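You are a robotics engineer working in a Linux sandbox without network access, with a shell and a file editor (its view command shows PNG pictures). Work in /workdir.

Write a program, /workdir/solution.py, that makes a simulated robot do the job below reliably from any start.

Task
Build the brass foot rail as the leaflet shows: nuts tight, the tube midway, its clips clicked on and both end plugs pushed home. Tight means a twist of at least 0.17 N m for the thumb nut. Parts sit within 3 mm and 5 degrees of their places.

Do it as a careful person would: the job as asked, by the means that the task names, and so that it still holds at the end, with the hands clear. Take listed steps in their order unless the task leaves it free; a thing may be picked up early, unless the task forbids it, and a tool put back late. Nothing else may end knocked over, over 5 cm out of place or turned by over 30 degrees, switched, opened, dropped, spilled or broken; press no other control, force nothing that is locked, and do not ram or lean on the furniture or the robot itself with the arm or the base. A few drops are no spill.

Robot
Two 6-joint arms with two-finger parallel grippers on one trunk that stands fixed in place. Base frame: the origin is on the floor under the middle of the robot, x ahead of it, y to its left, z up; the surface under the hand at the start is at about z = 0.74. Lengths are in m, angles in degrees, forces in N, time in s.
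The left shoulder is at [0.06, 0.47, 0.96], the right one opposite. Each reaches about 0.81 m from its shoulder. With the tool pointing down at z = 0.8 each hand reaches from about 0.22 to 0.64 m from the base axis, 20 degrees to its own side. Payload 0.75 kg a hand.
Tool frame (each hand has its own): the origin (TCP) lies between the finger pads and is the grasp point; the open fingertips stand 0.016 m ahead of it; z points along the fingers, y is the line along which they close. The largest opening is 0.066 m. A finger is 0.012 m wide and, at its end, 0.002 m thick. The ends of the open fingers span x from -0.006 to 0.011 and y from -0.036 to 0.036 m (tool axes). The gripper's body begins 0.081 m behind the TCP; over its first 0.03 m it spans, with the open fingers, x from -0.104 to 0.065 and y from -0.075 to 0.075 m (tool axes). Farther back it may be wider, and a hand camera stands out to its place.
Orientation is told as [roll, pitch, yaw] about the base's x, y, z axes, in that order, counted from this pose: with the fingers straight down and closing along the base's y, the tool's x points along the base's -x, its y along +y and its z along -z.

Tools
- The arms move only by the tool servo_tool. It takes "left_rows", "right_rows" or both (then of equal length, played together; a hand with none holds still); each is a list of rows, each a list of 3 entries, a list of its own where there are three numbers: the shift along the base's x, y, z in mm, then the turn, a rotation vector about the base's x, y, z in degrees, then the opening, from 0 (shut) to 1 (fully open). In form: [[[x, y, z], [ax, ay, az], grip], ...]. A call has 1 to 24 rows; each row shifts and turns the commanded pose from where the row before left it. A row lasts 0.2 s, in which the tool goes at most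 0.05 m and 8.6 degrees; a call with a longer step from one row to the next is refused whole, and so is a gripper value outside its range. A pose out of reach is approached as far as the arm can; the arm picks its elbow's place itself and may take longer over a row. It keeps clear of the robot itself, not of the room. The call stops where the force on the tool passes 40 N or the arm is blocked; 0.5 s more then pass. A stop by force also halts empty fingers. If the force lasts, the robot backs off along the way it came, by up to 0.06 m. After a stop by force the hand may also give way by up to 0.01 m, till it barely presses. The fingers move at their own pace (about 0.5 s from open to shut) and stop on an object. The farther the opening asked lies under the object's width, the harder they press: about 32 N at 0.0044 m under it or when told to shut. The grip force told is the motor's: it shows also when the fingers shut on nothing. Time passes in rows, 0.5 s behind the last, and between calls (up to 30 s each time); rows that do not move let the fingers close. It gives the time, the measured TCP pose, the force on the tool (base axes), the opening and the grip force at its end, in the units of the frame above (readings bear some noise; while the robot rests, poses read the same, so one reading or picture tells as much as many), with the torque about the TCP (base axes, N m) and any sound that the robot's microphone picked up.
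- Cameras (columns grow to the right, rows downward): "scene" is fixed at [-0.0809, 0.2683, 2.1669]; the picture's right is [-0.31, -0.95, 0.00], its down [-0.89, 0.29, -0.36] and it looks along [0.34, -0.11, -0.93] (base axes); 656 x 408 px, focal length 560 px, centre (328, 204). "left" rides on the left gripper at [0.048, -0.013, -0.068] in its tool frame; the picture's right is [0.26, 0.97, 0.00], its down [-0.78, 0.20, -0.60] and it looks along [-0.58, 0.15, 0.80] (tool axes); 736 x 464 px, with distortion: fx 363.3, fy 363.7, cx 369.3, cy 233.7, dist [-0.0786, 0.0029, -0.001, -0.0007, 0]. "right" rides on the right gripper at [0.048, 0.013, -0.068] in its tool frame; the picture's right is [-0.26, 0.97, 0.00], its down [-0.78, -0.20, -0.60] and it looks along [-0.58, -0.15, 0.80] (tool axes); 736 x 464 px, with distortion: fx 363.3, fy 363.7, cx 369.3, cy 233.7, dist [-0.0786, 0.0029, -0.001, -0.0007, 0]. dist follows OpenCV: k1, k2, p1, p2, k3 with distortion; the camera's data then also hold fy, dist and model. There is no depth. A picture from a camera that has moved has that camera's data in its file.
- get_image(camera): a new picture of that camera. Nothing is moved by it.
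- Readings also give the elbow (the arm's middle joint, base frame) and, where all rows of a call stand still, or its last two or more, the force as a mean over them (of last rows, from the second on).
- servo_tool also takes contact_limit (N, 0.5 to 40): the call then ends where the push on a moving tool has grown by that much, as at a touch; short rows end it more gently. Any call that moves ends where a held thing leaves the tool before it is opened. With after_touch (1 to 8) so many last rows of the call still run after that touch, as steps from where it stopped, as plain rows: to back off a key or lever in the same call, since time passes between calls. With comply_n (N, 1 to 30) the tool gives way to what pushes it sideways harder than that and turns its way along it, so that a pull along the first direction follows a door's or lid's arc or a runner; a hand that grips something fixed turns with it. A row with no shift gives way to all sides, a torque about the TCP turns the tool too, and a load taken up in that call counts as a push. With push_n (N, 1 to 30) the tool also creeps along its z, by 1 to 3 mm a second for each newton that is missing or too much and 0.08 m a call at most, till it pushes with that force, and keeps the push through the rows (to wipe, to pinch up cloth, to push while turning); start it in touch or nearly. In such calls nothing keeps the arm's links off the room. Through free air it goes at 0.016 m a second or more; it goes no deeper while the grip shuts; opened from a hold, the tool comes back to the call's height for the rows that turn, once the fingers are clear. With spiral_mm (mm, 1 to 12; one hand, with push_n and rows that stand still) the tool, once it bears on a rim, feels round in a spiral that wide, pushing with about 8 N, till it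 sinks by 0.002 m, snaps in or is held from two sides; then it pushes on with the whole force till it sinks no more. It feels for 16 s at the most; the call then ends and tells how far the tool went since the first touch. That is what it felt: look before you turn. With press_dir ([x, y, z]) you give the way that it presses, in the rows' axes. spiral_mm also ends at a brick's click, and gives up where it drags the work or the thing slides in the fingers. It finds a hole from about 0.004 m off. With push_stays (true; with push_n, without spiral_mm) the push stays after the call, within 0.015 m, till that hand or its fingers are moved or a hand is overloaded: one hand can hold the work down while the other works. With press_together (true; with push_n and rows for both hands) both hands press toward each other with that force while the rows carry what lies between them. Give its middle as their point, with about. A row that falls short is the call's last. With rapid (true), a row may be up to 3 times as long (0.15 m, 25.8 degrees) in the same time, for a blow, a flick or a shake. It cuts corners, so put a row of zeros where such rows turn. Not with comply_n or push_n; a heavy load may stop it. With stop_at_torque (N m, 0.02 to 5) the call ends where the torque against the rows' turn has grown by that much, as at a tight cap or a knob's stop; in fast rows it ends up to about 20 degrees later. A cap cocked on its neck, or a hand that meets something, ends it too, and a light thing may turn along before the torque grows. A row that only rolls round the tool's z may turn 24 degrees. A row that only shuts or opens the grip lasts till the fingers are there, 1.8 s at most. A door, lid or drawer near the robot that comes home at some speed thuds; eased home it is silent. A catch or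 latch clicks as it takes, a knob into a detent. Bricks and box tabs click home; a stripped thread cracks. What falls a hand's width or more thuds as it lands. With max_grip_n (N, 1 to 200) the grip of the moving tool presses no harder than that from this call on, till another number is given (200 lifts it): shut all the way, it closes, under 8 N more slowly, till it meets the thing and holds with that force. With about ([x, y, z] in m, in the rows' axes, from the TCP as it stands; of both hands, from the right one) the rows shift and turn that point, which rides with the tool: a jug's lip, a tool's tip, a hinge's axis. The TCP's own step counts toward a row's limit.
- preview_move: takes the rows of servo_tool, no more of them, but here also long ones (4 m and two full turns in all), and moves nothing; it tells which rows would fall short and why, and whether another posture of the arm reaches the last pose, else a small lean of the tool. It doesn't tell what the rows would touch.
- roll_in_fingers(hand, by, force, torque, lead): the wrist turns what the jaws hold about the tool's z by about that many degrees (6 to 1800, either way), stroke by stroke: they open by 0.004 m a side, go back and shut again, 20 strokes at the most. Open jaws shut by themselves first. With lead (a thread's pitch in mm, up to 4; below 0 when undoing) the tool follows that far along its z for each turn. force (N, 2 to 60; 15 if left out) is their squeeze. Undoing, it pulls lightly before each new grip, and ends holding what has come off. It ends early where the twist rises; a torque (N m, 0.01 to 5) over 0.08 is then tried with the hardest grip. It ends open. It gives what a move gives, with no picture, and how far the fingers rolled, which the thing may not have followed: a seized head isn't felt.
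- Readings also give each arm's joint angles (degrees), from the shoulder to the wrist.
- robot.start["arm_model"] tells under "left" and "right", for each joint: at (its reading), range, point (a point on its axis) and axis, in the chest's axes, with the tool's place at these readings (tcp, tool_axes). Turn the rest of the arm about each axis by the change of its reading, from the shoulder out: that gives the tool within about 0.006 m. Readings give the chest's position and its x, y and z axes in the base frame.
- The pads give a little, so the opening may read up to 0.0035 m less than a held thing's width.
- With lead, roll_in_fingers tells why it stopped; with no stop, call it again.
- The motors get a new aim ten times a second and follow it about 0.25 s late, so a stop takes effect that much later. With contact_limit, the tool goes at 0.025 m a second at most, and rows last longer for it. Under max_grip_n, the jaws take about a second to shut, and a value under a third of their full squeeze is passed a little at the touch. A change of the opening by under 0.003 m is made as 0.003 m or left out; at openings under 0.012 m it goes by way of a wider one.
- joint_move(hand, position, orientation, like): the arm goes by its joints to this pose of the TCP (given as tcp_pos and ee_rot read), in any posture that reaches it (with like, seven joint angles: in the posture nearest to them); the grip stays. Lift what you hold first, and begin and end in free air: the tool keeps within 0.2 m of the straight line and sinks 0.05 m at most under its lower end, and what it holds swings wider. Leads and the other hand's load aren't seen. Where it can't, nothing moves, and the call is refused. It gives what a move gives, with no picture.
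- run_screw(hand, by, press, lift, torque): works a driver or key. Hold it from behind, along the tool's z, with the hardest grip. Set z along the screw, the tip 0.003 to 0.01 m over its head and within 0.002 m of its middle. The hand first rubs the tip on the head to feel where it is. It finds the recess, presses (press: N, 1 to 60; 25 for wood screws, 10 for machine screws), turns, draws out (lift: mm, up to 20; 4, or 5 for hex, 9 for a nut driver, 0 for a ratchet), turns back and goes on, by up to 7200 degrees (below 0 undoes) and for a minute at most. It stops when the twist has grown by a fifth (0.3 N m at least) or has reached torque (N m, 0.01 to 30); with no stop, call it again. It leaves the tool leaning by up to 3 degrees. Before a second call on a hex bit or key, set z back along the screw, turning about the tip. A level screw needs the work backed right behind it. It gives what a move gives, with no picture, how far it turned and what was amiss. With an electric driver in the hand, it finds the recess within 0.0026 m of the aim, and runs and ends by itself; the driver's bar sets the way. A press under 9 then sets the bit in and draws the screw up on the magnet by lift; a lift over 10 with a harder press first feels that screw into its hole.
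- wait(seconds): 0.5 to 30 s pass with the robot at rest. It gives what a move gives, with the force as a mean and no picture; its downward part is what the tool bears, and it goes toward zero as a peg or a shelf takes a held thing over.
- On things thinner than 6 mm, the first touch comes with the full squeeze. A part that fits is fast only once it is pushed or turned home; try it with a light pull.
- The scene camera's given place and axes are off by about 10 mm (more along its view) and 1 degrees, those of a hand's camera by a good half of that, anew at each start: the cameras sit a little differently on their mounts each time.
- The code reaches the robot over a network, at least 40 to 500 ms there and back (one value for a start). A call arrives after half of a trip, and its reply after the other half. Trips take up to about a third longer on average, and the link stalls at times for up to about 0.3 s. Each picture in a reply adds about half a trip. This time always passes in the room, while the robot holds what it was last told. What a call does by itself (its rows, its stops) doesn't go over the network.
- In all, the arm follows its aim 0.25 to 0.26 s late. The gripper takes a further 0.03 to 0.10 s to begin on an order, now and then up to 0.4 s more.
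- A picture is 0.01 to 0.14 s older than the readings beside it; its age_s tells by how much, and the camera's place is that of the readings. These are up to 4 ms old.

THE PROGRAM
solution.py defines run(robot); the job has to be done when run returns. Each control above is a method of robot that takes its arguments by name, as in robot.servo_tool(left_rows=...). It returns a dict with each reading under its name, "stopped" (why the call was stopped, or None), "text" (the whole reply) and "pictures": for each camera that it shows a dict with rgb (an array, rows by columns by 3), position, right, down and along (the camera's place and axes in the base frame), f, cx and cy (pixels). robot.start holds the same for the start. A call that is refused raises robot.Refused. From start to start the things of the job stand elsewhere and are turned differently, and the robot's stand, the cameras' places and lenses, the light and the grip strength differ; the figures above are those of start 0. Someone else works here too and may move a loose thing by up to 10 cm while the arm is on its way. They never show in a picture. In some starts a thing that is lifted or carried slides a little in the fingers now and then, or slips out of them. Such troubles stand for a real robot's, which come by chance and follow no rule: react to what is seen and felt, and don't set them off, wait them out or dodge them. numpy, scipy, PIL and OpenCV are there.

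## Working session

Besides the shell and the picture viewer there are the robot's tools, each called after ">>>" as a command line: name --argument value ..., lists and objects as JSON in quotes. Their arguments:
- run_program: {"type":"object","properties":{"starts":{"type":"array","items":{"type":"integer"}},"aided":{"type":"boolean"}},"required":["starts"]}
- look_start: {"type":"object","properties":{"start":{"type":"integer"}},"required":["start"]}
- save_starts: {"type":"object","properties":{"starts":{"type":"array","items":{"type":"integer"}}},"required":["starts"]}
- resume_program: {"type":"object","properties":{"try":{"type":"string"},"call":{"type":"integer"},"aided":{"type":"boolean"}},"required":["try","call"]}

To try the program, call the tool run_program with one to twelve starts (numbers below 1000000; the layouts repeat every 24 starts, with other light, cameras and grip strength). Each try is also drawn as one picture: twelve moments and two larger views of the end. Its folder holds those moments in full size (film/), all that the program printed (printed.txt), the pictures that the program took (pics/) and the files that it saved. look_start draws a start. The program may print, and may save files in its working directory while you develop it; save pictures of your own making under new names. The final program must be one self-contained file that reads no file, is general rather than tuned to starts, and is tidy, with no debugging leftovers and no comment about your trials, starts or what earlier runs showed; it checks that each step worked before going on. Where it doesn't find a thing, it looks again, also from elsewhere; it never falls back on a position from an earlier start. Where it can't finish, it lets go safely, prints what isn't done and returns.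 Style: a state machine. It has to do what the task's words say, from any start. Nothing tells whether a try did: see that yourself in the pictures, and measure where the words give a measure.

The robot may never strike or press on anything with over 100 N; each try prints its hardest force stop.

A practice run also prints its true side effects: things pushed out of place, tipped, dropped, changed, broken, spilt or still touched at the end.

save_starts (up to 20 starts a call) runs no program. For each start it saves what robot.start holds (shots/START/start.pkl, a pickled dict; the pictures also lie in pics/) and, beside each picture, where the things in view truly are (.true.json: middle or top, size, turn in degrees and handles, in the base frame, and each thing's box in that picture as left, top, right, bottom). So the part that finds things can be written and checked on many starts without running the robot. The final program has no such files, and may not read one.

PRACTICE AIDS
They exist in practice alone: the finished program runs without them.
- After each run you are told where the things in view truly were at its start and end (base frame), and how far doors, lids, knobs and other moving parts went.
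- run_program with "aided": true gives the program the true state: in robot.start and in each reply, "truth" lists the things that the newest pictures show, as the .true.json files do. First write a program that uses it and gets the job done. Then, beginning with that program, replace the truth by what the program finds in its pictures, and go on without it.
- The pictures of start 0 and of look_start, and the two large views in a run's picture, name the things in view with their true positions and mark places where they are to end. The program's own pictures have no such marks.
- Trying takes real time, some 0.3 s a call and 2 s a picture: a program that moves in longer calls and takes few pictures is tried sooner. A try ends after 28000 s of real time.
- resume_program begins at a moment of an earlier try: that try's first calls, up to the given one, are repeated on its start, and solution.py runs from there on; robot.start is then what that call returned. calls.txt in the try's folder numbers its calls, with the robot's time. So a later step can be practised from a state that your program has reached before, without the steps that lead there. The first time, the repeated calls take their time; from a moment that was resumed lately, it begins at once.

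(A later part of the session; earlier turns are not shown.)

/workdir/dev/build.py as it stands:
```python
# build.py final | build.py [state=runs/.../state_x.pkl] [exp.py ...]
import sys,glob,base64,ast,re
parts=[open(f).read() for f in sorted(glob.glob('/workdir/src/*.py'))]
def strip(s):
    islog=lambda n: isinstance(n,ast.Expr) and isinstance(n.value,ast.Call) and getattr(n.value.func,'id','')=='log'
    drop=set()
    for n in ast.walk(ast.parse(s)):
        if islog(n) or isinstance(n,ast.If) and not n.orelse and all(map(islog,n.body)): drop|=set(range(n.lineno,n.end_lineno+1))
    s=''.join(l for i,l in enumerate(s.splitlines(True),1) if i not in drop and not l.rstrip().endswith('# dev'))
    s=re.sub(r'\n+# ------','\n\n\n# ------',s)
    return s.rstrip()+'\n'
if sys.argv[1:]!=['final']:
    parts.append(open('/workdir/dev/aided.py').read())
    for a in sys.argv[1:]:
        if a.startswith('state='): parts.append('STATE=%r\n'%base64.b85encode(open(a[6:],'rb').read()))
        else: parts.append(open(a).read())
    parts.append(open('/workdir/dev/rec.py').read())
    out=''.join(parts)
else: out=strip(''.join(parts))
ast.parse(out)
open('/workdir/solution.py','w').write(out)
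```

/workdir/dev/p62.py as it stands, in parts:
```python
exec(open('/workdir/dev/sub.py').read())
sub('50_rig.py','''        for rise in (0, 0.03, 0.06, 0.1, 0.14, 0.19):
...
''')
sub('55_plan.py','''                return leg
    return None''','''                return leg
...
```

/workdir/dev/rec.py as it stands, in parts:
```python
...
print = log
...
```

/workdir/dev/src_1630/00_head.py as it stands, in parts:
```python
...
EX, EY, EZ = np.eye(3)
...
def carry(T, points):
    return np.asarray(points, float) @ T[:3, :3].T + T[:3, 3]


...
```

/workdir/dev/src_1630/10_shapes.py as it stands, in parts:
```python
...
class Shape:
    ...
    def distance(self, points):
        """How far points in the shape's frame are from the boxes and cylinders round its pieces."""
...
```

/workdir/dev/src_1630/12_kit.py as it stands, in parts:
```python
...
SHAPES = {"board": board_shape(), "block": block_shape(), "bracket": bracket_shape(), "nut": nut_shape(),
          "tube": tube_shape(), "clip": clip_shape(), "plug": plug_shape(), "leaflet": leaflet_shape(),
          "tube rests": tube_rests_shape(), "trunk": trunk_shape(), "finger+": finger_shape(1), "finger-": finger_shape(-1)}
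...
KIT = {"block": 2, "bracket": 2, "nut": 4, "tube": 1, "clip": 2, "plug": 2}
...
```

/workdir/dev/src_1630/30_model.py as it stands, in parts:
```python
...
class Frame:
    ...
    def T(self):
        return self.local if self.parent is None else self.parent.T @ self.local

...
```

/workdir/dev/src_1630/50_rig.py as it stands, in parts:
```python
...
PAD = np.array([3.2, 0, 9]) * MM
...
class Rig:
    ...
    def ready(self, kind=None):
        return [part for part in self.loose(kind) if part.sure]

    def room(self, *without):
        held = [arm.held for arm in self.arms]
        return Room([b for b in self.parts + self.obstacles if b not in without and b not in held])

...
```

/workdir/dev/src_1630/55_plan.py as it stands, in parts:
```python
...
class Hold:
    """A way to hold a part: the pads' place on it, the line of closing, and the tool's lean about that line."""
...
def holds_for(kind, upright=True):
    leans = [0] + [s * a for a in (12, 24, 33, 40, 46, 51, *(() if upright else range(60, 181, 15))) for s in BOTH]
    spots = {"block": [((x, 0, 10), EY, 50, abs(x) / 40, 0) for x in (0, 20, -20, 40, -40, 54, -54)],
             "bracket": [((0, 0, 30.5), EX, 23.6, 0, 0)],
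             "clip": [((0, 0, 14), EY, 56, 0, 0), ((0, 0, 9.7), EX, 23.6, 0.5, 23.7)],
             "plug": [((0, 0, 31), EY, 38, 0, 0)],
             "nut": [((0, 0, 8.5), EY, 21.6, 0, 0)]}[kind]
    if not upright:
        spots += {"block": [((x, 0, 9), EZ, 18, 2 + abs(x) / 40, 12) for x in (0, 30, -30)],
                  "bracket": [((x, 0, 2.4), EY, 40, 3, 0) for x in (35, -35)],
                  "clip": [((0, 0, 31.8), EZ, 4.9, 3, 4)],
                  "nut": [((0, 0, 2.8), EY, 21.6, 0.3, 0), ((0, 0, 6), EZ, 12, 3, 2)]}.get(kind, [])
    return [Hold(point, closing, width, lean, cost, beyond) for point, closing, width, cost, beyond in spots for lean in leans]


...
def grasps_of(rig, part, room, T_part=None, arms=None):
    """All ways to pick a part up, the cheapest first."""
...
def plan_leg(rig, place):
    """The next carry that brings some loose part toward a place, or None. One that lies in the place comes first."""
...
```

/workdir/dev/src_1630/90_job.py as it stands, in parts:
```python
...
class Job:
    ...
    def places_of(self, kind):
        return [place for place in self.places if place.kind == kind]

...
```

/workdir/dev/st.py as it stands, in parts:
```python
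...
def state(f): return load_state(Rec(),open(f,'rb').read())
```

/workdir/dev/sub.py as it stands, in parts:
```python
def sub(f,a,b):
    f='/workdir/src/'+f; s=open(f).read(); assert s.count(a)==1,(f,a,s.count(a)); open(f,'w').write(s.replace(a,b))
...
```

```bash
cd /workdir && cat dev/sub.py | head -20; sed -n 1,20p src/52_survey.py; python3 - <<'E'
exec(open('dev/sub.py').read())
sub('55_plan.py','''"clip": [((0, 0, 31.8), EZ, 4.9, 3, 4)],''','''"clip": [((0, 0, 31.8), EZ, 4.9, 3, 4), ((0, 21.5, 16), EX, 23.6, 1, 0)],''')
sub('55_plan.py','''    return [Hold(point, closing, width, lean, cost, beyond) for point, closing, width, cost, beyond in spots for lean in leans]
''','''    holds = [Hold(point, closing, width, lean, cost, beyond) for point, closing, width, cost, beyond in spots for lean in leans]
    off_part = SHAPES[kind].distance(np.array([carry(hold.tool, PAD) for hold in holds]))
    return [hold for hold, off in zip(holds, off_part) if off < 0]
''')
E
python3 dev/build.py; cat > dev/t90.py <<'E'
exec(open('/workdir/dev/st.py').read())
import time
for k in KIT:
    if k!='tube': print(k,len(holds_for(k)),len(holds_for(k,False)))
job=state('runs/045_start218/state_625.pkl')
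job=job[0] if isinstance(job,tuple) else job
rig=job.rig
place=job.places_of('clip')[1]
part=rig.ready('clip')[0]
print(part.T.round(3))
for leg in grasps_of(rig,part,rig.room(part))[:14]: print(leg.arm.name,leg.hold.lean,leg.hold.width,round(leg.cost,2),carry(leg.hold.tool,PAD).round(4))
t=time.time()
for i in range(4):
    leg=plan_leg(rig,place)
    print(leg.arm.name,leg.hold.lean,leg.hold.width,round(leg.cost,2),carry(leg.hold.tool,PAD).round(4), leg.rest.round(3), time.time()-t)
    rig.failed.append((leg.arm,leg.hold.lean,leg.hold.width))
E
OMP_NUM_THREADS=1 python3 dev/t90.py
```

```text
def sub(f,a,b):
    f='/workdir/src/'+f; s=open(f).read(); assert s.count(a)==1,(f,a,s.count(a)); open(f,'w').write(s.replace(a,b))
def cut(f,a,z,b):
    """replace from the start of a up to (not including) z, or the end"""
    f='/workdir/src/'+f; s=open(f).read(); assert s.count(a)==1,(f,a,s.count(a)); i=s.index(a); j=s.index(z,i+1) if z else len(s); open(f,'w').write(s[:i]+b+s[j:])


# ---------------------------------------------------------------- surveying the table

# Turns, in degrees, by which a part may lie tipped over, and those from which it falls back upright.
UPRIGHT = (0, 0, 0)
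TIPS = {"block": [(90, 0, 0)], "bracket": [(79.4, 0, 0), (0, 135, 0), (180, 0, 0)], "nut": [(90, 0, 0)],
        "clip": [(0, 90, 0), (90, 0, 0), (180, 0, 0)], "plug": [(83, 0, 0), (180, 0, 0)]}
LEANS = {"block": [(50, 0, 0)], "bracket": [(30, 0, 0), (0, 40, 0)], "nut": [(42, 0, 0)], "clip": [(40, 0, 0)], "plug": []}


def view_of(rig, arm, x, y, distance, swing=0.0, z=TABLE_Z):
    """The tool's pose from which the hand's camera looks at a point, turned aside by swing degrees."""
    target, room, options = np.array([x, y, z]), rig.room(), []
    bearing = np.arctan2(*(target - arm.linkage.shoulder)[1::-1]) + arm.side * swing * DEG
    for lean in range(20, -41, -10):
        R = turn(EZ * bearing) @ TOOL_DOWN @ turn(EY * lean * DEG)
        T = pose(target - R @ (unit(arm.mount[:3, :3] @ [0, -0.25, 1]) * distance + arm.mount[:3, 3]), R)
        if min(room.body_gap(T), room.finger_gap(T, arm.OPENING)) > 0.015:
            options.append((strain(arm, T) + ((lean - 20) / 40) ** 2, T))
block 91 310
bracket 13 93
nut 13 93
clip 26 112
plug 13 31
[[ 0.33  0.93  0.18  0.64]
 [ 0.94 -0.32 -0.06  0.4 ]
 [-0.    0.19 -0.98  0.77]
 [ 0.    0.    0.    1.  ]]
left -165 0.056 2.06 [0.   0.   0.01]
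left -180 0.056 2.07 [0.   0.   0.01]
left 180 0.056 2.07 [0.   0.   0.01]
left 165 0.056 2.13 [0.   0.   0.01]
left -150 0.056 2.15 [0.   0.   0.01]
left 150 0.056 2.22 [0.   0.   0.01]
left -180 0.023600000000000003 3.03 [0.   0.02 0.02]
left 180 0.023600000000000003 3.03 [0.   0.02 0.02]
left 165 0.023600000000000003 3.03 [0.   0.02 0.02]
left -165 0.023600000000000003 4.08 [0.   0.02 0.02]
left 135 0.023600000000000003 5.64 [0.   0.02 0.02]
left -165 0.056 7.16 [0.   0.   0.01] [[ 0.5   0.87  0.    0.51]
 [ 0.87 -0.5  -0.    0.42]
 [ 0.    0.   -1.    0.77]
 [ 0.    0.    0.    1.  ]] 0.9124674797058105
left -180 0.056 7.19 [0.   0.   0.01] [[ 0.5   0.87  0.    0.51]
 [ 0.87 -0.5  -0.    0.42]
 [ 0.    0.   -1.    0.77]
 [ 0.    0.    0.    1.  ]] 1.8498578071594238
left 180 0.056 7.19 [0.   0.   0.01] [[ 0.5   0.87  0.    0.51]
 [ 0.87 -0.5  -0.    0.42]
 [ 0.    0.   -1.    0.77]
 [ 0.    0.    0.    1.  ]] 2.702131509780884
left -150 0.056 7.25 [0.   0.   0.01] [[ 0.5   0.87  0.    0.51]
 [ 0.87 -0.5  -0.    0.42]
 [ 0.    0.   -1.    0.77]
 [ 0.    0.    0.    1.  ]] 3.5950803756713867
```

```bash
cd /workdir && cp -r src dev/src_1720 && cat dev/build.py && python3 dev/build.py final && wc solution.py && awk 'length>130{print FILENAME": "FNR": "length}' solution.py && python3 dev/lint.py 2>&1 | tail; grep -n -E "log\(|# dev|truth|open\(|pickle|import " solution.py
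```

```text
# build.py final | build.py [state=runs/.../state_x.pkl] [exp.py ...]
import sys,glob,base64,ast,re
parts=[open(f).read() for f in sorted(glob.glob('/workdir/src/*.py'))]
def strip(s):
    islog=lambda n: isinstance(n,ast.Expr) and isinstance(n.value,ast.Call) and getattr(n.value.func,'id','')=='log'
    drop=set()
    for n in ast.walk(ast.parse(s)):
        if islog(n) or isinstance(n,ast.If) and not n.orelse and all(map(islog,n.body)): drop|=set(range(n.lineno,n.end_lineno+1))
    s=''.join(l for i,l in enumerate(s.splitlines(True),1) if i not in drop and not l.rstrip().endswith('# dev'))
    s=re.sub(r'\n+# ------','\n\n\n# ------',s)
    return s.rstrip()+'\n'
if sys.argv[1:]!=['final']:
    parts.append(open('/workdir/dev/aided.py').read())
    for a in sys.argv[1:]:
        if a.startswith('state='): parts.append('STATE=%r\n'%base64.b85encode(open(a[6:],'rb').read()))
        else: parts.append(open(a).read())
    parts.append(open('/workdir/dev/rec.py').read())
    out=''.join(parts)
else: out=strip(''.join(parts))
ast.parse(out)
open('/workdir/solution.py','w').write(out)
  2771  17342 136117 solution.py
solution.py: 348: 131
solution.py: 382: 136
solution.py: 818: 132
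solution.py: 1069: 132
solution.py: 1131: 151
solution.py: 1244: 141
solution.py: 1249: 135
solution.py: 1348: 133
solution.py: 1761: 133
solution.py: 1883: 133
solution.py: 1905: 134
solution.py: 1941: 133
solution.py: 2334: 135
solution.py: 2421: 141
unused local x in search
unused local y in search
unused local leans in holds_for
unused local fall in let_go
unused local room in press_clip
unused local stances in press_clip
unused local room in plug_pushers
unused local T in find_parts
unused globals ['run']
unknown attrs {'reshape'}
7:import functools
8:import itertools
10:import cv2
11:import numpy as np
12:from scipy.optimize import linprog
13:from scipy.spatial.transform import Rotation
331:        level = np.log(smooth + 6)
```

```bash
cd /workdir && cat src/35_find.py src/40_kin.py src/45_arm.py
```

```text
# ---------------------------------------------------------------- finding parts

LEVELS = (0, BLOCK_Z, PLATE_Z)


def lying(kind, tip=(0, 0, 0), rise=0.0):
    """The pose of a part that lies on the table, tipped over by a turn given in degrees."""
    R = turn(np.array(tip) * DEG)
    return pose((0, 0, TABLE_Z + rise - (SHAPES[kind].corners @ R.T)[:, 2].min()), R)


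def silhouette(picture, shape, T, scale):
    """The mask of a shape at pose T, scaled, and the picture's pixel at the mask's corner."""
    pixels = picture.project(carry(inv(picture.camera.T) @ T, shape.triangles.reshape(-1, 3))).clip(-2000, 3000)
    corner = pixels.min(0) - 5 / scale
    mask = np.zeros(np.ceil((pixels.max(0) - corner) * scale + 6).astype(int)[::-1], np.uint8)
    corners = np.round((pixels - corner) * scale * 16).astype(np.int32).reshape(-1, 3, 2)
    a, b = corners[:, 1] - corners[:, 0], corners[:, 2] - corners[:, 0]
    for triangle in corners[a[:, 0] * b[:, 1] < a[:, 1] * b[:, 0]]:
        cv2.fillConvexPoly(mask, triangle, 1, cv2.LINE_8, 4)
    return mask, corner


def patch(size):
    return cv2.getStructuringElement(cv2.MORPH_ELLIPSE, (size, size))


def on_plane(picture, pixels, z):
    T = picture.camera.T
    rays = picture.rays(pixels) @ T[:3, :3].T
    return T[:3, 3] + rays * ((z - T[2, 3]) / np.minimum(rays[:, 2], -1e-3))[:, None]


def match_shape(picture, shape, rest, yaws, pixel, reach, evidence, seen):
    """The pose near a pixel at which the shape, lying as at rest, covers the evidence best."""
    middle = carry(rest, shape.middle)
    spot = on_plane(picture, [pixel], middle[2])[0]
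    distance = norm(spot - picture.camera.p)
    span = 2 * shape.radius * picture.focal[0] / distance
    if not 4 < span < 1200:
        return 0.0, rest
    scale = min(1.0, max(48, 24 * shape.radius / np.sort(shape.high - shape.low)[1]) / span)
    half = int((0.8 * span + reach) * scale) + 12
    corner = np.asarray(pixel) - half / scale
    warp = np.array([[scale, 0, -corner[0] * scale], [0, scale, -corner[1] * scale]])
    blur = max(1, int(1 / scale))
    evidence, seen = (cv2.warpAffine(cv2.blur(m, (blur, blur)), warp, (2 * half, 2 * half))
                      for m in (evidence * seen, seen))
    best = 0.0, rest
    for yaw in yaws:
        T = flat_pose(spot[0], spot[1], 0, yaw) @ shifted(rest, (-middle[0], -middle[1], 0))
        inner, origin = silhouette(picture, shape, T, scale)
        if max(inner.shape) >= 2 * half:
            continue
        border = (cv2.dilate(inner, np.ones((7, 7), np.uint8)) - inner).astype(np.float32)
        inner = cv2.blur(inner.astype(np.float32), (3, 3)) * inner
        inner = np.clip(2 * inner - 1, 0, 1)
        hit, known, spill = (cv2.matchTemplate(a, b, cv2.TM_CCORR)
                             for a, b in ((evidence, inner), (seen, inner), (evidence, border)))
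        score = hit / (0.75 * known + 0.25 * inner.sum() + spill * (0.6 * inner.sum() / border.sum() + 0.3))
        _, top, _, at = cv2.minMaxLoc(score)
        if top > best[0]:
            place = on_plane(picture, [pixel + corner + np.array(at) / scale - origin], middle[2])[0]
            best = top, shifted(T, place - spot)
    return best


def sweep(picture, face, near, evidence, seen):
    """The pose near a point at which a face covers the evidence and its surroundings don't, if both its ends are seen."""
    middle, sides = np.array(face[0]) * MM, np.array(face[1:]) * MM
    grid = np.array(list(itertools.product(np.linspace(-1, 1, 11), np.linspace(-1, 1, 5))))
    rim, sizes = grid[np.abs(grid).max(1) == 1], np.linalg.norm(sides, axis=1)
    probes = middle + np.r_[grid * (1 - 0.008 / sizes), rim * (1 + 0.016 / sizes)] @ sides
    spots = near + np.array(list(itertools.product(np.arange(-0.22, 0.221, 0.01), np.arange(-0.3, 0.31, 0.015), [0])))
    maps, layers = np.array([evidence - 0.3, -evidence, seen]) * seen * 255, np.repeat([0, 1], [len(grid), len(rim)])
    best = 0.25, None
    for yaw in np.arange(48, 133, 3) * DEG:
        points = spots[:, None] + probes @ turn(EZ * yaw).T
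        pixels = picture.project(carry(inv(picture.camera.T), points.reshape(-1, 3))).reshape(len(spots), -1, 2)
        fits = picture.share(layers, pixels, maps) * picture.inside(pixels)
        scores = fits[:, :len(grid)].mean(1) + 0.7 * fits[:, len(grid):].mean(1)
        k = scores.argmax()
        if scores[k] > best[0]:
            shown = (picture.share(2, pixels[k], maps) * picture.inside(pixels[k]))[len(grid):]
            best = scores[k], flat_pose(*spots[k], yaw) if min(shown[:5].mean(), shown[-5:].mean()) > 0.5 else None
    log('  sweep', round(best[0], 2))
    return best[1]


class Expected:
    """What a picture should show by the present estimate, and where it shows the bare table or board."""

    CELL = 4

    def __init__(self, picture, bodies):
        self.picture = picture
        self.grid = picture.grid(self.CELL)
        T = picture.camera.T
        rays = picture.rays(self.grid) @ T[:3, :3].T
        depth, self.stuff, self.who = cast(bodies, T[:3, 3], rays)
        self.level = self.spread(T[2, 3] + rays[:, 2] * depth - TABLE_Z)
        self.bare = self.showing(TABLE, WALNUT)
        self.clear = cv2.erode(self.spread(~np.isin(self.stuff, (BLACK, PAPER))), patch(11))

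    def spread(self, cells):
        picture = self.picture
        cells = cells.reshape(picture.height // self.CELL, -1).astype(np.float32)
        return cv2.resize(cells, (picture.width, picture.height), interpolation=cv2.INTER_NEAREST)

    def showing(self, *materials):
        return cv2.erode(self.spread(np.isin(self.stuff, materials)), patch(11))

    def in_view(self, shape, T):
        """The share of a shape that is neither outside the picture nor behind the fingers or the leaflet."""
        pixels = self.picture.project(carry(inv(self.picture.camera.T) @ T, shape.hull))
        u, v = pixels[self.picture.inside(pixels, 3)].astype(int).T
        return self.clear[v, u].sum() / len(pixels)

    def cover(self, body):
        """The share of a body's outer contour that the body itself fills; it is small for one that is hidden."""
        pixels = self.picture.project(carry(inv(self.picture.camera.T) @ body.T, body.shape.hull))
        return (self.who == id(body)).sum() * self.CELL ** 2 / (cv2.contourArea(cv2.convexHull(pixels.astype(np.float32))) + 1)

    def presence(self, body):
        """The share of a body's pixels, those in deep shadow left out, that have its colour."""
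        pixels = self.grid[(self.who == id(body)) & (self.stuff == body.shape.material)]
        lit = 1 - self.picture.shadow[tuple(pixels[:, ::-1].astype(int).T)]
        return self.picture.share(body.shape.material, pixels) @ lit / lit.sum() if lit.sum() > 5 else np.nan


def sightings(picture, expected, tips, on_parts):
    """For each patch of colour on the bare table or board (steel also on_parts), the (score, kind, pose) that may explain it."""
    colours = picture.material * np.float32(1 / 255) * (1 - picture.washed)
    found = []
    for materials in ((OAK, BRASS), (STEEL,)):
        ground = expected.showing(TABLE, WALNUT, OAK, BRASS) if on_parts and STEEL in materials else expected.bare
        seen = ground * (1 - 0.7 * picture.shadow * expected.spread(expected.stuff != WALNUT))
        mask = (colours[list(materials)].max(0) * ground > 0.5).astype(np.uint8)
        mask = cv2.morphologyEx(cv2.morphologyEx(mask, cv2.MORPH_CLOSE, patch(3)), cv2.MORPH_OPEN, patch(5))
        _, labels, stats, middles = cv2.connectedComponentsWithStats(mask)
        for label in range(1, len(stats)):
            (*_, width, height, area), middle = stats[label], middles[label]
            level = np.percentile(expected.level[labels == label], 20)
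            rise = min(LEVELS, key=lambda z: abs(z - level))
            area *= (norm(on_plane(picture, [middle], TABLE_Z + rise + 0.015)[0] - picture.camera.p) / picture.focal[0]) ** 2
            options = []
            for kind, tip in tips:
                shape = SHAPES[kind]
                sides = np.sort(shape.high - shape.low)
                if shape.material in materials and 0.25 * sides[0] * sides[2] < area < 8 * sides[1] * sides[2]:
                    yaws = np.arange(0, 360 if any(tip) else 1 if kind in ROUND else 180, min(20, 0.7 / shape.radius))
                    score, T = match_shape(picture, shape, lying(kind, tip, rise), yaws * DEG, middle, max(width, height) / 3,
                                           colours[shape.material], seen)
                    options.append((score - 0.03 * any(tip), kind, T))
            found.append(sorted(options, key=lambda option: -option[0]))
    return sorted(filter(None, found), key=lambda options: -options[0][0])


def let_down(props, shape, T):
    """The pose in which a shape comes to rest on the table and the props, when let down from over pose T."""
    middle = carry(T, shape.middle)
    steps = np.arange(-shape.radius, shape.radius, 3 * MM)
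    spots = np.array([(x, y, 0) for x in steps for y in steps])
    under = shape.cast(carry(inv(T), middle - EZ * 2), unit(spots + EZ * 2) @ T[:3, :3])[0] - np.linalg.norm(spots + EZ * 2, axis=1)
    spots, under = spots[under < np.inf], under[under < np.inf]
    over = np.linalg.norm(spots - EZ * 2, axis=1) - cast(props, middle + EZ * 2, unit(spots - EZ * 2))[0]
    if np.ptp(over) < MM:
        return shifted(T, EZ * (over - under).max())
    rise, along_x, along_y = linprog([1, 0, 0], -np.c_[np.ones(len(spots)), spots[:, :2]], under - over,
                                     bounds=[(None, None), (-0.6, 0.6), (-0.6, 0.6)]).x
    return pose(middle + EZ * rise, turn(np.arctan([along_y, -along_x, 0]))) @ pose(-middle) @ T


def propped(picture, props, shape, T):
    """Poses that look much like T in a picture, but in which a shape lies at another level or leans on the props."""
    middle = carry(T, shape.middle)
    ray = (picture.camera.p - middle) / (picture.camera.p - middle)[2]
    level = shifted(T, ray * (TABLE_Z - carry(T, shape.corners)[:, 2].min()))
    poses = [shifted(level, ray * rise) for rise in LEVELS]
    for rise in (0.01, 0.025, 0.04, 0.055, 0.075):
        rest = let_down(props, shape, shifted(level, ray * rise))
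        away = carry(rest, shape.middle) - middle
        if norm(ray * away[2] - away) < 0.008:
            poses.append(shifted(rest, ray * away[2] - away))
    return poses


def turned_over(kind):
    return pose(EZ * SHAPES[kind].high[2], turn(EX * np.pi))


@functools.lru_cache
def likenesses(kind):
    """The turns that leave a part as it was."""
    flips = [np.eye(4), turned_over(kind)] if kind == "block" else [np.eye(4)]
    return [pose(R=turn(EZ * a * DEG)) @ flip for a in range(0, 360, 15 if kind in ROUND else 180) for flip in flips]


def apart(kind, A, B):
    """How far a part at pose A is, at the most, from looking as it does at pose B."""
    points = SHAPES[kind].corners[::7]
    return min(np.linalg.norm(carry(A @ like, points) - carry(B, points), axis=1).max() for like in likenesses(kind))

# ---------------------------------------------------------------- the arms' geometry

class Linkage:
    """Waist, shoulder, elbow, forearm roll, wrist pitch, tool roll; all zero points the arm up."""

    LOW = np.array([-170, -85, 20, -150, -100, -168]) * DEG
    HIGH = np.array([170, 79.5, 155, 150, 123, 168]) * DEG
    LEEWAY = np.array([3, 1, 6, 10, 1, 5]) * DEG

    def __init__(self, description, chest):
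        points = np.array(description["point"]) + chest
        self.shoulder = points[1]
        self.upper, self.fore = norm(points[3] - points[1]), norm(points[5] - points[3])
        self.hand = norm(np.array(description["tcp"]) + chest - points[5])

    def chain(self, q):
        """The tool's pose, and each joint's axis and a point on it."""
        R, p, axes, points = np.eye(3), self.shoulder, [], []
        for angle, axis, length in zip(q, (EZ, EY, EY, EZ, EY, EZ), (0, self.upper, self.fore, 0, self.hand, 0)):
            axes.append(R @ axis)
            points.append(p)
            R = R @ turn(axis * angle)
            p = p + R[:, 2] * length
        return pose(p, R), np.array(axes), np.array(points)

    def forward(self, q):
        return self.chain(q)[0]

    def jacobian(self, q):
        T, axes, points = self.chain(q)
        return np.c_[np.cross(axes, T[:3, 3] - points), axes].T

    def wrist(self, T):
        """The way from the shoulder to the wrist when the tool is at pose T."""
        return T[:3, 3] - T[:3, 2] * self.hand - self.shoulder

    def stretch(self, T):
        return norm(self.wrist(T))

    def inverse(self, T):
        wrist = self.wrist(T)
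        a, b = self.upper, self.fore
        elbow = np.arccos(np.clip((wrist @ wrist - a * a - b * b) / (2 * a * b), -1, 1))
        shoulder = np.arctan2(np.hypot(*wrist[:2]), wrist[2]) - np.arctan2(b * np.sin(elbow), a + b * np.cos(elbow))
        waist = np.arctan2(wrist[1], wrist[0])
        R = (turn(EZ * waist) @ turn(EY * (shoulder + elbow))).T @ T[:3, :3]
        return np.array([waist, shoulder, elbow, np.arctan2(R[1, 2], R[0, 2]),
                         np.arccos(np.clip(R[2, 2], -1, 1)), np.arctan2(R[2, 1], -R[2, 0])])

    def weight_moments(self, q):
        """For each joint, the lever by which the hand's weight turns it."""
        T, axes, points = self.chain(q)
        lever = T[:3, 3] - 0.11 * T[:3, 2] - points
        return axes[:, 1] * lever[:, 0] - axes[:, 0] * lever[:, 1]


class Lag:
    """Learns how far each soft joint stays off its command: a drifting offset, the weight's sag, and friction."""

    USUAL = np.array([[0, 1.0, 0.62, 0, 0, 0], [0, 4.0, 0, 7, 7, 0], [0.25, 0.8, 0.48, 0.12, 0.1, 0.35]]).T * DEG
    SPREAD = np.array([[0.03, 0.2, 0.2, 0.1, 0.1, 0.1], [0, 0.7, 0, 2, 2, 0], [0.07, 0.2, 0.12, 0.05, 0.05, 0.1]]).T * DEG
    NOISE = np.array([0.09, 0.11, 0.15, 0.2, 0.2, 0.25]) * DEG
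    DRIFT = np.array([0.03, 0.15, 0.15, 0.1, 0.12, 0.05]) * DEG

    def __init__(self):
        self.x, self.P = self.USUAL.copy(), np.array([np.diag(spread ** 2) for spread in self.SPREAD])

    @staticmethod
    def features(moments, way):
        return np.c_[np.ones(6), moments - [0, 0.47, 0.28, 0, 0, 0], -way * np.ones(6)]

    def expected(self, moments, way):
        return (self.features(moments, way) * self.x).sum(1)

    def drift(self, share):
        self.P[:, 0, 0] = np.minimum(self.P[:, 0, 0] + share * self.DRIFT ** 2, (2 * self.DRIFT) ** 2)

    def reset_offsets(self):
        self.x[:, 0], self.P[:, 0], self.P[:, :, 0] = self.USUAL[:, 0], 0, 0
        self.drift(4)

    def learn(self, moments, went, lag):
        """Takes in the lag after a move by which the joints went so far; tells whether it is a likely one."""
        beyond = lag - self.expected(moments, 0)
        way = np.where(np.abs(went) > 0.12 * DEG, np.sign(went), -np.sign(beyond) * (np.abs(beyond) > self.x[:, 2]))
        noise = self.NOISE * (1 + min(norm(went) / 0.3, 1.5))
        misses = lag - self.expected(moments, way)
        for j, (f, miss) in enumerate(zip(self.features(moments, way), misses)):
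            total = f @ self.P[j] @ f + noise[j] ** 2
            if way[j] and miss ** 2 < 25 * total:
                gain = self.P[j] @ f / total
                self.x[j] += gain * miss
                self.P[j] -= np.outer(gain, gain) * total
        return np.abs(misses * way).max() < 2.5 * DEG and np.abs(self.x - self.USUAL)[:, 0].max() < 1.4 * DEG


class Arm(Frame):
    """One arm: its readings, its command, and the estimate of where its tool truly is.

    The state holds a small free error of the tool's pose, the six joints' zero errors,
    the shift and lean of the arm's foot, and the flex of shoulder and elbow.
    """

    FREE = np.repeat([0.4 * MM, 0.08 * DEG], 3)
    SPREAD = np.r_[FREE, np.array([1.2, 0.7, 0.7, 3, 3, 4]) * DEG, np.array([7, 5, 3]) * MM, np.full(4, 0.45 * DEG)]
    STIFFNESS = np.array([80.0, 265, 227, 10.4, 37, 10.4])
    MOUNT_SPREAD = (3.5, 3.5, 3.5, 0.4, 0.4, 0.4)
    OPENING = 0.066

    def __init__(self, model, name, start):
        super().__init__(model, len(self.SPREAD))
        model.P[self.index, self.index] = self.SPREAD ** 2
        self.name, self.side = name, 1 if name == "left" else -1
        self.linkage = Linkage(start["arm_model"][name], np.array([0, 0, start["chest position"][2]]))
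        read = self.pose_in(start)
        self.q = self.command = self.linkage.inverse(read)
        self.lag, self.grip, self.adrift = Lag(), self.OPENING, True
        self.held, self.hold, self.weight = None, None, 0.0
        self.mount = inv(read) @ camera_pose(start["pictures"][name])
        self.camera = Frame(model)
        self.camera.put(self.mount, self.MOUNT_SPREAD, self)
        self.fingers = [Frame(model, 0, SHAPES[kind]) for kind in ("finger+", "finger-")]
        self.take(start)

    def pose_in(self, reply):
        R = Rotation.from_euler("xyz", reply[self.name + "_ee_rot"], degrees=True).as_matrix()
        return pose(reply[self.name + "_tcp_pos"], R @ TOOL_DOWN)

    def take(self, reply):
        self.width = reply[self.name + "_gripper_width"]
        self.force = np.array(reply[self.name + "_wrist_force"])
        self.torque = np.array(reply[self.name + "_wrist_torque"])
        for finger, side in zip(self.fingers, (1, -1)):
            finger.parent, finger.base = self, pose(EY * side * self.width / 2)
        self.stands_at(self.pose_in(reply))

    def stands_at(self, read):
        """Takes a new reading; the farther the arm went, the less its free error is known."""
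        q = self.linkage.inverse(read)
        keep = 0.9 * np.exp(-norm((q - self.q) * [1, 1, 1, 1, 1, 0.4]) / 0.5)
        model, i = self.model, self.index[:6]
        model.x[i] *= keep
        model.P[i] *= keep
        model.P[:, i] *= keep
        model.P[i, i] += (1 - keep ** 2) * self.FREE ** 2
        self.lag.drift(min(norm(q - self.q) / 0.4, 1))
        self.q, self.known = q, (None, None)
        J = self.linkage.jacobian(q + model.x[self.index[6:12]])
        lean = [np.r_[np.cross(e, read[:3, 3] - self.linkage.shoulder), e] for e in (EX, EY)]
        self.basis = np.c_[np.eye(6), J, np.eye(6, 3), np.transpose(lean), J[:, 1:3] * self.flex(q)]

    def flex(self, q):
        return (self.linkage.weight_moments(q)[1:3] - [0.47, 0.28]) / 0.4

    def true_at(self, q):
        x = self.model.x[self.index]
        T = self.linkage.forward(q + x[6:12] + np.r_[0, self.flex(q) * x[17:], 0, 0, 0])
        foot = pose(self.linkage.shoulder + x[12:15], turn(np.r_[x[15:17], 0])) @ pose(-self.linkage.shoulder)
        return moved(foot @ T, x[:6])

    @property
    def local(self):
        state = self.model.x[self.index].tobytes()
        if state != self.known[0]:
            self.known = state, self.true_at(self.q)
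        return self.known[1]

    def joints_for(self, T):
        """The joint readings at which the tool truly has pose T."""
        x = self.model.x[self.index]
        foot = pose(self.linkage.shoulder + x[12:15], turn(np.r_[x[15:17], 0])) @ pose(-self.linkage.shoulder)
        q = self.linkage.inverse(inv(foot) @ moved(T, -x[:6]))
        return q - x[6:12] - np.r_[0, self.flex(q) * x[17:], 0, 0, 0]

    def give(self, q, push=None):
        """How far the joints give under the load in the hand and a push."""
        force = EZ * self.weight + (0 if push is None else push)
        return self.linkage.jacobian(q)[:3].T @ force / self.STIFFNESS

    def command_for(self, q, way=0, push=None):
        """The command that brings the soft joints to q, arriving the given way, and pushes with a force."""
        return q - self.lag.expected(self.linkage.weight_moments(q), way) + self.give(q, push)

    def way_to(self, q, since=None):
        return np.clip((q - (self.q if since is None else since)) / (0.08 * DEG), -1, 1)

    def learn(self, since):
        if not self.lag.learn(self.linkage.weight_moments(self.q), self.q - since, self.q - self.command + self.give(self.q)):
            log('  ADRIFT', self.name, (self.lag.x - self.lag.USUAL)[:, 0] / DEG)
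            self.adrift = True


def camera_pose(data):
    return pose(data["position"], Rotation.from_matrix(np.c_[data["right"], data["down"], data["along"]]).as_matrix())


def between(A, B, share):
    return moved(A, gap(A, B) * share)
```

```bash
cd /workdir && cat src/50_rig.py; sed -n 20,300p src/52_survey.py | head -0
```

```text
# ---------------------------------------------------------------- moving and looking

PAD = np.array([3.2, 0, 9]) * MM
CEILING = TABLE_Z + 0.39


class Trouble(Exception):
    """A step did not go as it should."""


class Part(Frame):
    """A thing on the table. Its merit grows and wanes with how well the pictures bear it out."""

    def __init__(self, model, kind):
        super().__init__(model, 6, SHAPES[kind])
        self.kind, self.merit, self.sure = kind, 0.2, True

    @property
    def stands_on_table(self):
        return self.T[2, 2] > 0.99 and self.p[2] < TABLE_Z + 3 * MM

    @property
    def is_loose(self):
        return self.parent is None and self.kind in KIT

    def lay(self, T, shift, yaw):
        """Takes the part to lie at about this pose; the spreads are in mm and degrees."""
        rise, tilt = (3, 5) if T[2, 2] < 0.9999 else (0.1, 0.05) if T[2, 3] < TABLE_Z + MM else (2, 0.5)
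        self.put(T, [0, 0, rise, tilt, tilt, 0])
        self.stir(shift, yaw)

    def stir(self, shift, yaw):
        """Allows for the part's having been pushed over the table."""
        self.loosen([shift, shift, 0, 0, 0, 0 if self.kind in ROUND and self.T[2, 2] > 0.9 else yaw])


class Rig:
    """The robot together with the estimate of its hands and of everything on the table."""

    def __init__(self, robot):
        self.robot, self.model = robot, Model()
        self.arms = [Arm(self.model, name, robot.start) for name in HANDS]
        self.left, self.right = self.arms
        self.scene_camera = Frame(self.model)
        self.scene_camera.put(camera_pose(robot.start["pictures"]["scene"]), [8, 8, 10, 0.7, 0.7, 0.7])
        self.board, self.parts, self.obstacles = None, [], [Part(self.model, "trunk")]
        self.obstacles[0].put(pose(EZ * robot.start["chest position"][2]), [0] * 6)
        self.reply, self.clicks, self.last_seen = robot.start, 0, None
        self.dropped, self.failed, self.phantoms = set(), [], []

    def other(self, arm):
        return self.right if arm is self.left else self.left

    def loose(self, kind=None):
        return [part for part in self.parts if part.is_loose and kind in (None, part.kind)]

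    def ready(self, kind=None):
        return [part for part in self.loose(kind) if part.sure]

    def room(self, *without):
        held = [arm.held for arm in self.arms]
        return Room([b for b in self.parts + self.obstacles if b not in without and b not in held])

    def fitted_near(self, point, distance=0.11):
        return [self.board] + [part for part in self.parts if isinstance(part.parent, Part)
                               and part.shape.distance(carry(inv(part.T), [point]))[0] < distance]

    def forget(self, part):
        self.parts.remove(part)
        self.model.spare.append(part.index)

    def lose(self, part):
        """Takes note that a part has come down somewhere near, perhaps tipped over."""
        for arm in self.arms:
            if arm.held is part:
                arm.held, arm.weight = None, 0.0
        self.last_seen = part.p
        self.dropped.add(part.kind)
        self.forget(part)

    def take(self, reply):
        for arm in self.arms:
            arm.take(reply)
        self.reply = reply
        heard = str(reply.get("heard"))
        self.clicks = max(self.clicks + heard.count("snap") + heard.count("click") - heard.count("pop"), 0)
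        if reply.get("heard"): log('HEARD', reply["heard"])
        return reply

    def check_loads(self):
        for arm in self.arms:
            part = arm.held
            if part is not None and arm.width < arm.hold.width - 0.008:
                arm.held, arm.weight = None, 0.0
                if self.other(arm).held is not part:
                    self.lose(part)
                raise Trouble(f"the {part.kind} slipped out of the fingers")

    def play(self, courses, speed=1.0, may_stop=False, **options):
        """Sends each arm through its (joint command, grip) stations; gives the reason of a stop where one may come."""
        rows = {arm: [] for arm in courses}
        for stations in zip(*courses.values()):
            goals = dict(zip(courses, stations))
            count = 1
            while True:
                steps = {}
                for arm, (q, _) in goals.items():
                    poses = [arm.linkage.forward(p) for p in np.linspace(arm.command, q, count + 1)]
                    steps[arm] = np.array([gap(a, b) for a, b in zip(poses, poses[1:])])
                all_steps = np.vstack(list(steps.values()))
                excess = max(np.linalg.norm(all_steps[:, :3], axis=1).max() / (0.045 * speed),
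                             np.linalg.norm(all_steps[:, 3:], axis=1).max() / (8.4 * DEG * min(2 * speed, 2 if options.get("rapid") else 1)))
                if excess <= 1:
                    break
                count = max(count + 1, int(count * excess))
            for arm, (q, grip) in goals.items():
                rows[arm] += [[(s[:3] / MM).tolist(), (s[3:] / DEG).tolist(), min(float(grip) / arm.OPENING, 1.0)] for s in steps[arm]]
                arm.command, arm.grip = q, grip
        for first in range(0, len(next(iter(rows.values()))), 24):
            part = {arm.name + "_rows": rows[arm][first:first + 24] for arm in rows}
            stopped = self.take(self.robot.servo_tool(**part, **options))["stopped"]
            if stopped:
                log('  STOP', stopped)
                for arm in courses:
                    arm.command, arm.adrift = arm.command_for(arm.q), True
            self.check_loads()
            if stopped and not may_stop:
                raise Trouble(f"the arm was stopped ({stopped})")
            if stopped:
                return stopped
        return None

    def anchor(self, arm):
        """Sets the arm's command anew, in free air, so that it is known exactly."""
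        arm.lag.reset_offsets()
        command = arm.command_for(arm.q)
        T = arm.linkage.forward(command)
        angles = Rotation.from_matrix(T[:3, :3] @ TOOL_DOWN).as_euler("xyz", degrees=True)
        try:
            self.take(self.robot.joint_move(hand=arm.name, position=T[:3, 3].tolist(), orientation=angles.tolist(),
                                            like=self.reply[arm.name + "_joint angles"]))
            arm.command, arm.adrift = command, False
        except self.robot.Refused:
            pass

    def lines(self, ways, grip=None, pushes=None, rest=0, pace=8 * DEG):
        """For each arm, the stations that take up its joints' friction, then lead its tool straight through true poses."""
        legs = {arm: [(A, gap(A, B)) for A, B in zip([arm.T] + way, way)] for arm, way in ways.items()}
        counts = [1 + int(max(max(norm(step[:3]) / 0.03, norm(step[3:]) / pace) for _, step in together))
                  for together in zip(*legs.values())]
        courses = {}
        for arm in ways:
            push = pushes.get(arm) if pushes else None
            qs = [arm.q] + [arm.joints_for(moved(A, step * (i + 1) / count))
                            for (A, step), count in zip(legs[arm], counts) for i in range(count)]
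            commands = [arm.command_for(q, arm.way_to(q, before), push) for before, q in zip(qs, qs[1:])]
            commands.insert(0, arm.command_for(arm.q, arm.way_to(qs[1]), push))
            courses[arm] = [(q, arm.grip if grip is None else grip) for q in commands + commands[-1:] * rest]
        return courses

    def glide_all(self, goals, grip=None, pushes=None, rest=1, speed=0.5, **options):
        """Takes the tools straight to true poses: through free air, or pushing on what they meet."""
        before = {arm: arm.q for arm in goals}
        stopped = self.play(self.lines({arm: [T] for arm, T in goals.items()}, grip, pushes, rest), speed, **options)
        if rest and not pushes and not stopped:
            for arm in goals:
                arm.learn(before[arm])
        return stopped

    def glide(self, arm, T, grip=None, push=None, rest=1, speed=0.5, **options):
        return self.glide_all({arm: T}, grip, None if push is None else {arm: push}, rest, speed, **options)

    def set_grip(self, width, *arms):
        self.play({arm: [(arm.command, width)] * 2 for arm in arms})

    def settle(self, goals, slack=(0.7, 0.7, 1.5), point=PAD, tries=6, most=7 * MM):
        """Corrects the commands till a point on each tool is truly where its goal pose puts it; gives what is left."""
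        def miss(arm):
            return np.abs(carry(goals[arm], point) - carry(arm.T, point))

        for attempt in range(tries + 4):
            courses, before = {}, {arm: arm.q for arm in goals}
            for arm, T in goals.items():
                there = (miss(arm) < np.array(slack) * MM).all() and norm(gap(arm.T, T)[3:]) < 0.7 * DEG
                if there or attempt >= tries and norm(miss(arm)) < 3.5 * MM:
                    continue
                q = arm.joints_for(T)
                needed = np.abs(q - arm.q) > np.array([0.04, 0.08, 0.07, 0.12, 0.12, 0.2]) * DEG
                command = np.where(needed, arm.command_for(q, np.sign(q - arm.q)), arm.command)
                detour = command - np.eye(6)[1] * np.sign(command[1] - arm.command_for(q)[1]) * 0.6 * DEG
                courses[arm] = [(detour, arm.grip), (command, arm.grip), (command, arm.grip)]
            if not courses:
                break
            self.play(courses)
            for arm in courses:
                if norm(miss(arm)) < 8 * MM:
                    arm.learn(before[arm])
        left = max(norm(miss(arm)) for arm in goals)
        if left > most:
            raise Trouble("the hand does not get to where it is sent")
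        return left

    def raised(self, arm, q, rise, stretch=0.585):
        """Joints of a pose up to that much higher, drawn in toward the shoulder where the reach needs it."""
        T = arm.true_at(q)
        T = shifted(T, EZ * np.clip(CEILING - T[2, 3], 0, rise))
        wrist = arm.linkage.wrist(T)
        excess = norm(wrist[:2]) - np.sqrt(max(stretch ** 2 - wrist[2] ** 2, 0.25 ** 2)) if rise else 0
        return arm.joints_for(shifted(T, -unit(wrist * [1, 1, 0]) * max(excess, 0)))

    def route(self, arm, goal, width, margin=0.012):
        """Joint waypoints that keep hand and load clear of everything on the way to a goal."""
        room = self.room()
        load = None if arm.held is None else carry(inv(arm.T) @ arm.held.T, arm.held.shape.hull)
        ends = [room.arm_gap(arm, q, width, load) for q in (arm.q, goal)]
        options = []
        for rise, stretch in [(rise, 0.585) for rise in (0, 0.03, 0.06, 0.1, 0.14, 0.19)] + [(0.08, 0.5), (0.14, 0.45), (0.2, 0.42)]:
            way = [arm.q, self.raised(arm, arm.q, rise, stretch), self.raised(arm, goal, rise, stretch), goal]
            limits = [min(margin, ends[0] - MM), margin, min(margin, ends[1] - MM)]
            if rise == 0:
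                limits[1] = max(min(limits), 0)
            spare = min(room.arm_gap(arm, q, width, load) - limit for a, b, limit in zip(way, way[1:], limits)
                        for q in np.linspace(a, b, 2 + int(np.abs(b - a) @ [30, 30, 20, 12, 12, 6])))
            if spare >= 0:
                return way[1:]
            options.append((spare, rise, way[1:]))
        log('  NO ROUTE', np.array(ends) * 1e3, np.array([o[0] for o in options]) * 1e3)
        return max(options, key=lambda option: option[:2])[2]

    def travel(self, goals, grip=None, rest=2):
        """Takes the arms through free air to true poses."""
        courses, since = {}, {}
        for arm, T in goals.items():
            if arm.adrift:
                self.anchor(arm)
            way = self.route(arm, arm.joints_for(T), arm.width if grip is None else grip)
            before = [q for q in [arm.q] + way if norm(q - way[-1]) > 1e-3] or way
            since[arm] = before[-1]
            commands = [arm.command_for(q) for q in way[:2] if norm(q - way[-1]) > 1e-3 and norm(q - arm.q) > 1e-3]
            last = arm.command_for(way[-1], 0.8 * arm.way_to(way[-1], before[-1]))
            courses[arm] = [(q, arm.grip if grip is None else grip) for q in commands + [last] * (1 + rest)]
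        longest = max(map(len, courses.values()))
        courses = {arm: course + course[-1:] * (longest - len(course)) for arm, course in courses.items()}
        self.play(courses, 0.7 if any(arm.held for arm in goals) else 1.0)
        for arm in goals if rest else ():
            arm.learn(np.where(np.abs(arm.q - since[arm]) > 2 * DEG, since[arm], arm.q))

    def picture(self, arm=None):
        """A new picture of a hand's camera, or of the scene camera."""
        name = "scene" if arm is None else arm.name
        data = self.robot.get_image(camera=name)["pictures"][name]
        if arm is not None:
            arm.stands_at(between(arm.linkage.forward(arm.q), camera_pose(data) @ inv(arm.mount), 0.6))
        picture = Picture(data, self.scene_camera if arm is None else arm.camera)
        grid, T = picture.grid(12), picture.camera.T
        seen = cast(self.in_sight(arm), T[:3, 3], picture.rays(grid) @ T[:3, :3].T)[1]
        picture.sort_colours(grid[seen == TABLE])
        return picture

    def in_sight(self, arm):
        return self.parts + self.obstacles + ([] if arm is None else arm.fingers)

    def measure(self, picture, bodies, least=0.2):
        """Refines the estimate by those bodies of whose edges the picture shows enough; gives the share of each."""
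        model, shares = self.model, {}
        x, P = model.x.copy(), model.P.copy()
        while bodies:
            shares.update(zip(bodies, model.fit([(picture, body) for body in bodies], self.in_sight(picture.camera.parent))))
            if not any(0 < shares[body] < least for body in bodies):
                break
            model.x, model.P = x.copy(), P.copy()
            bodies = [body for body in bodies if shares[body] >= least]
        return shares
```

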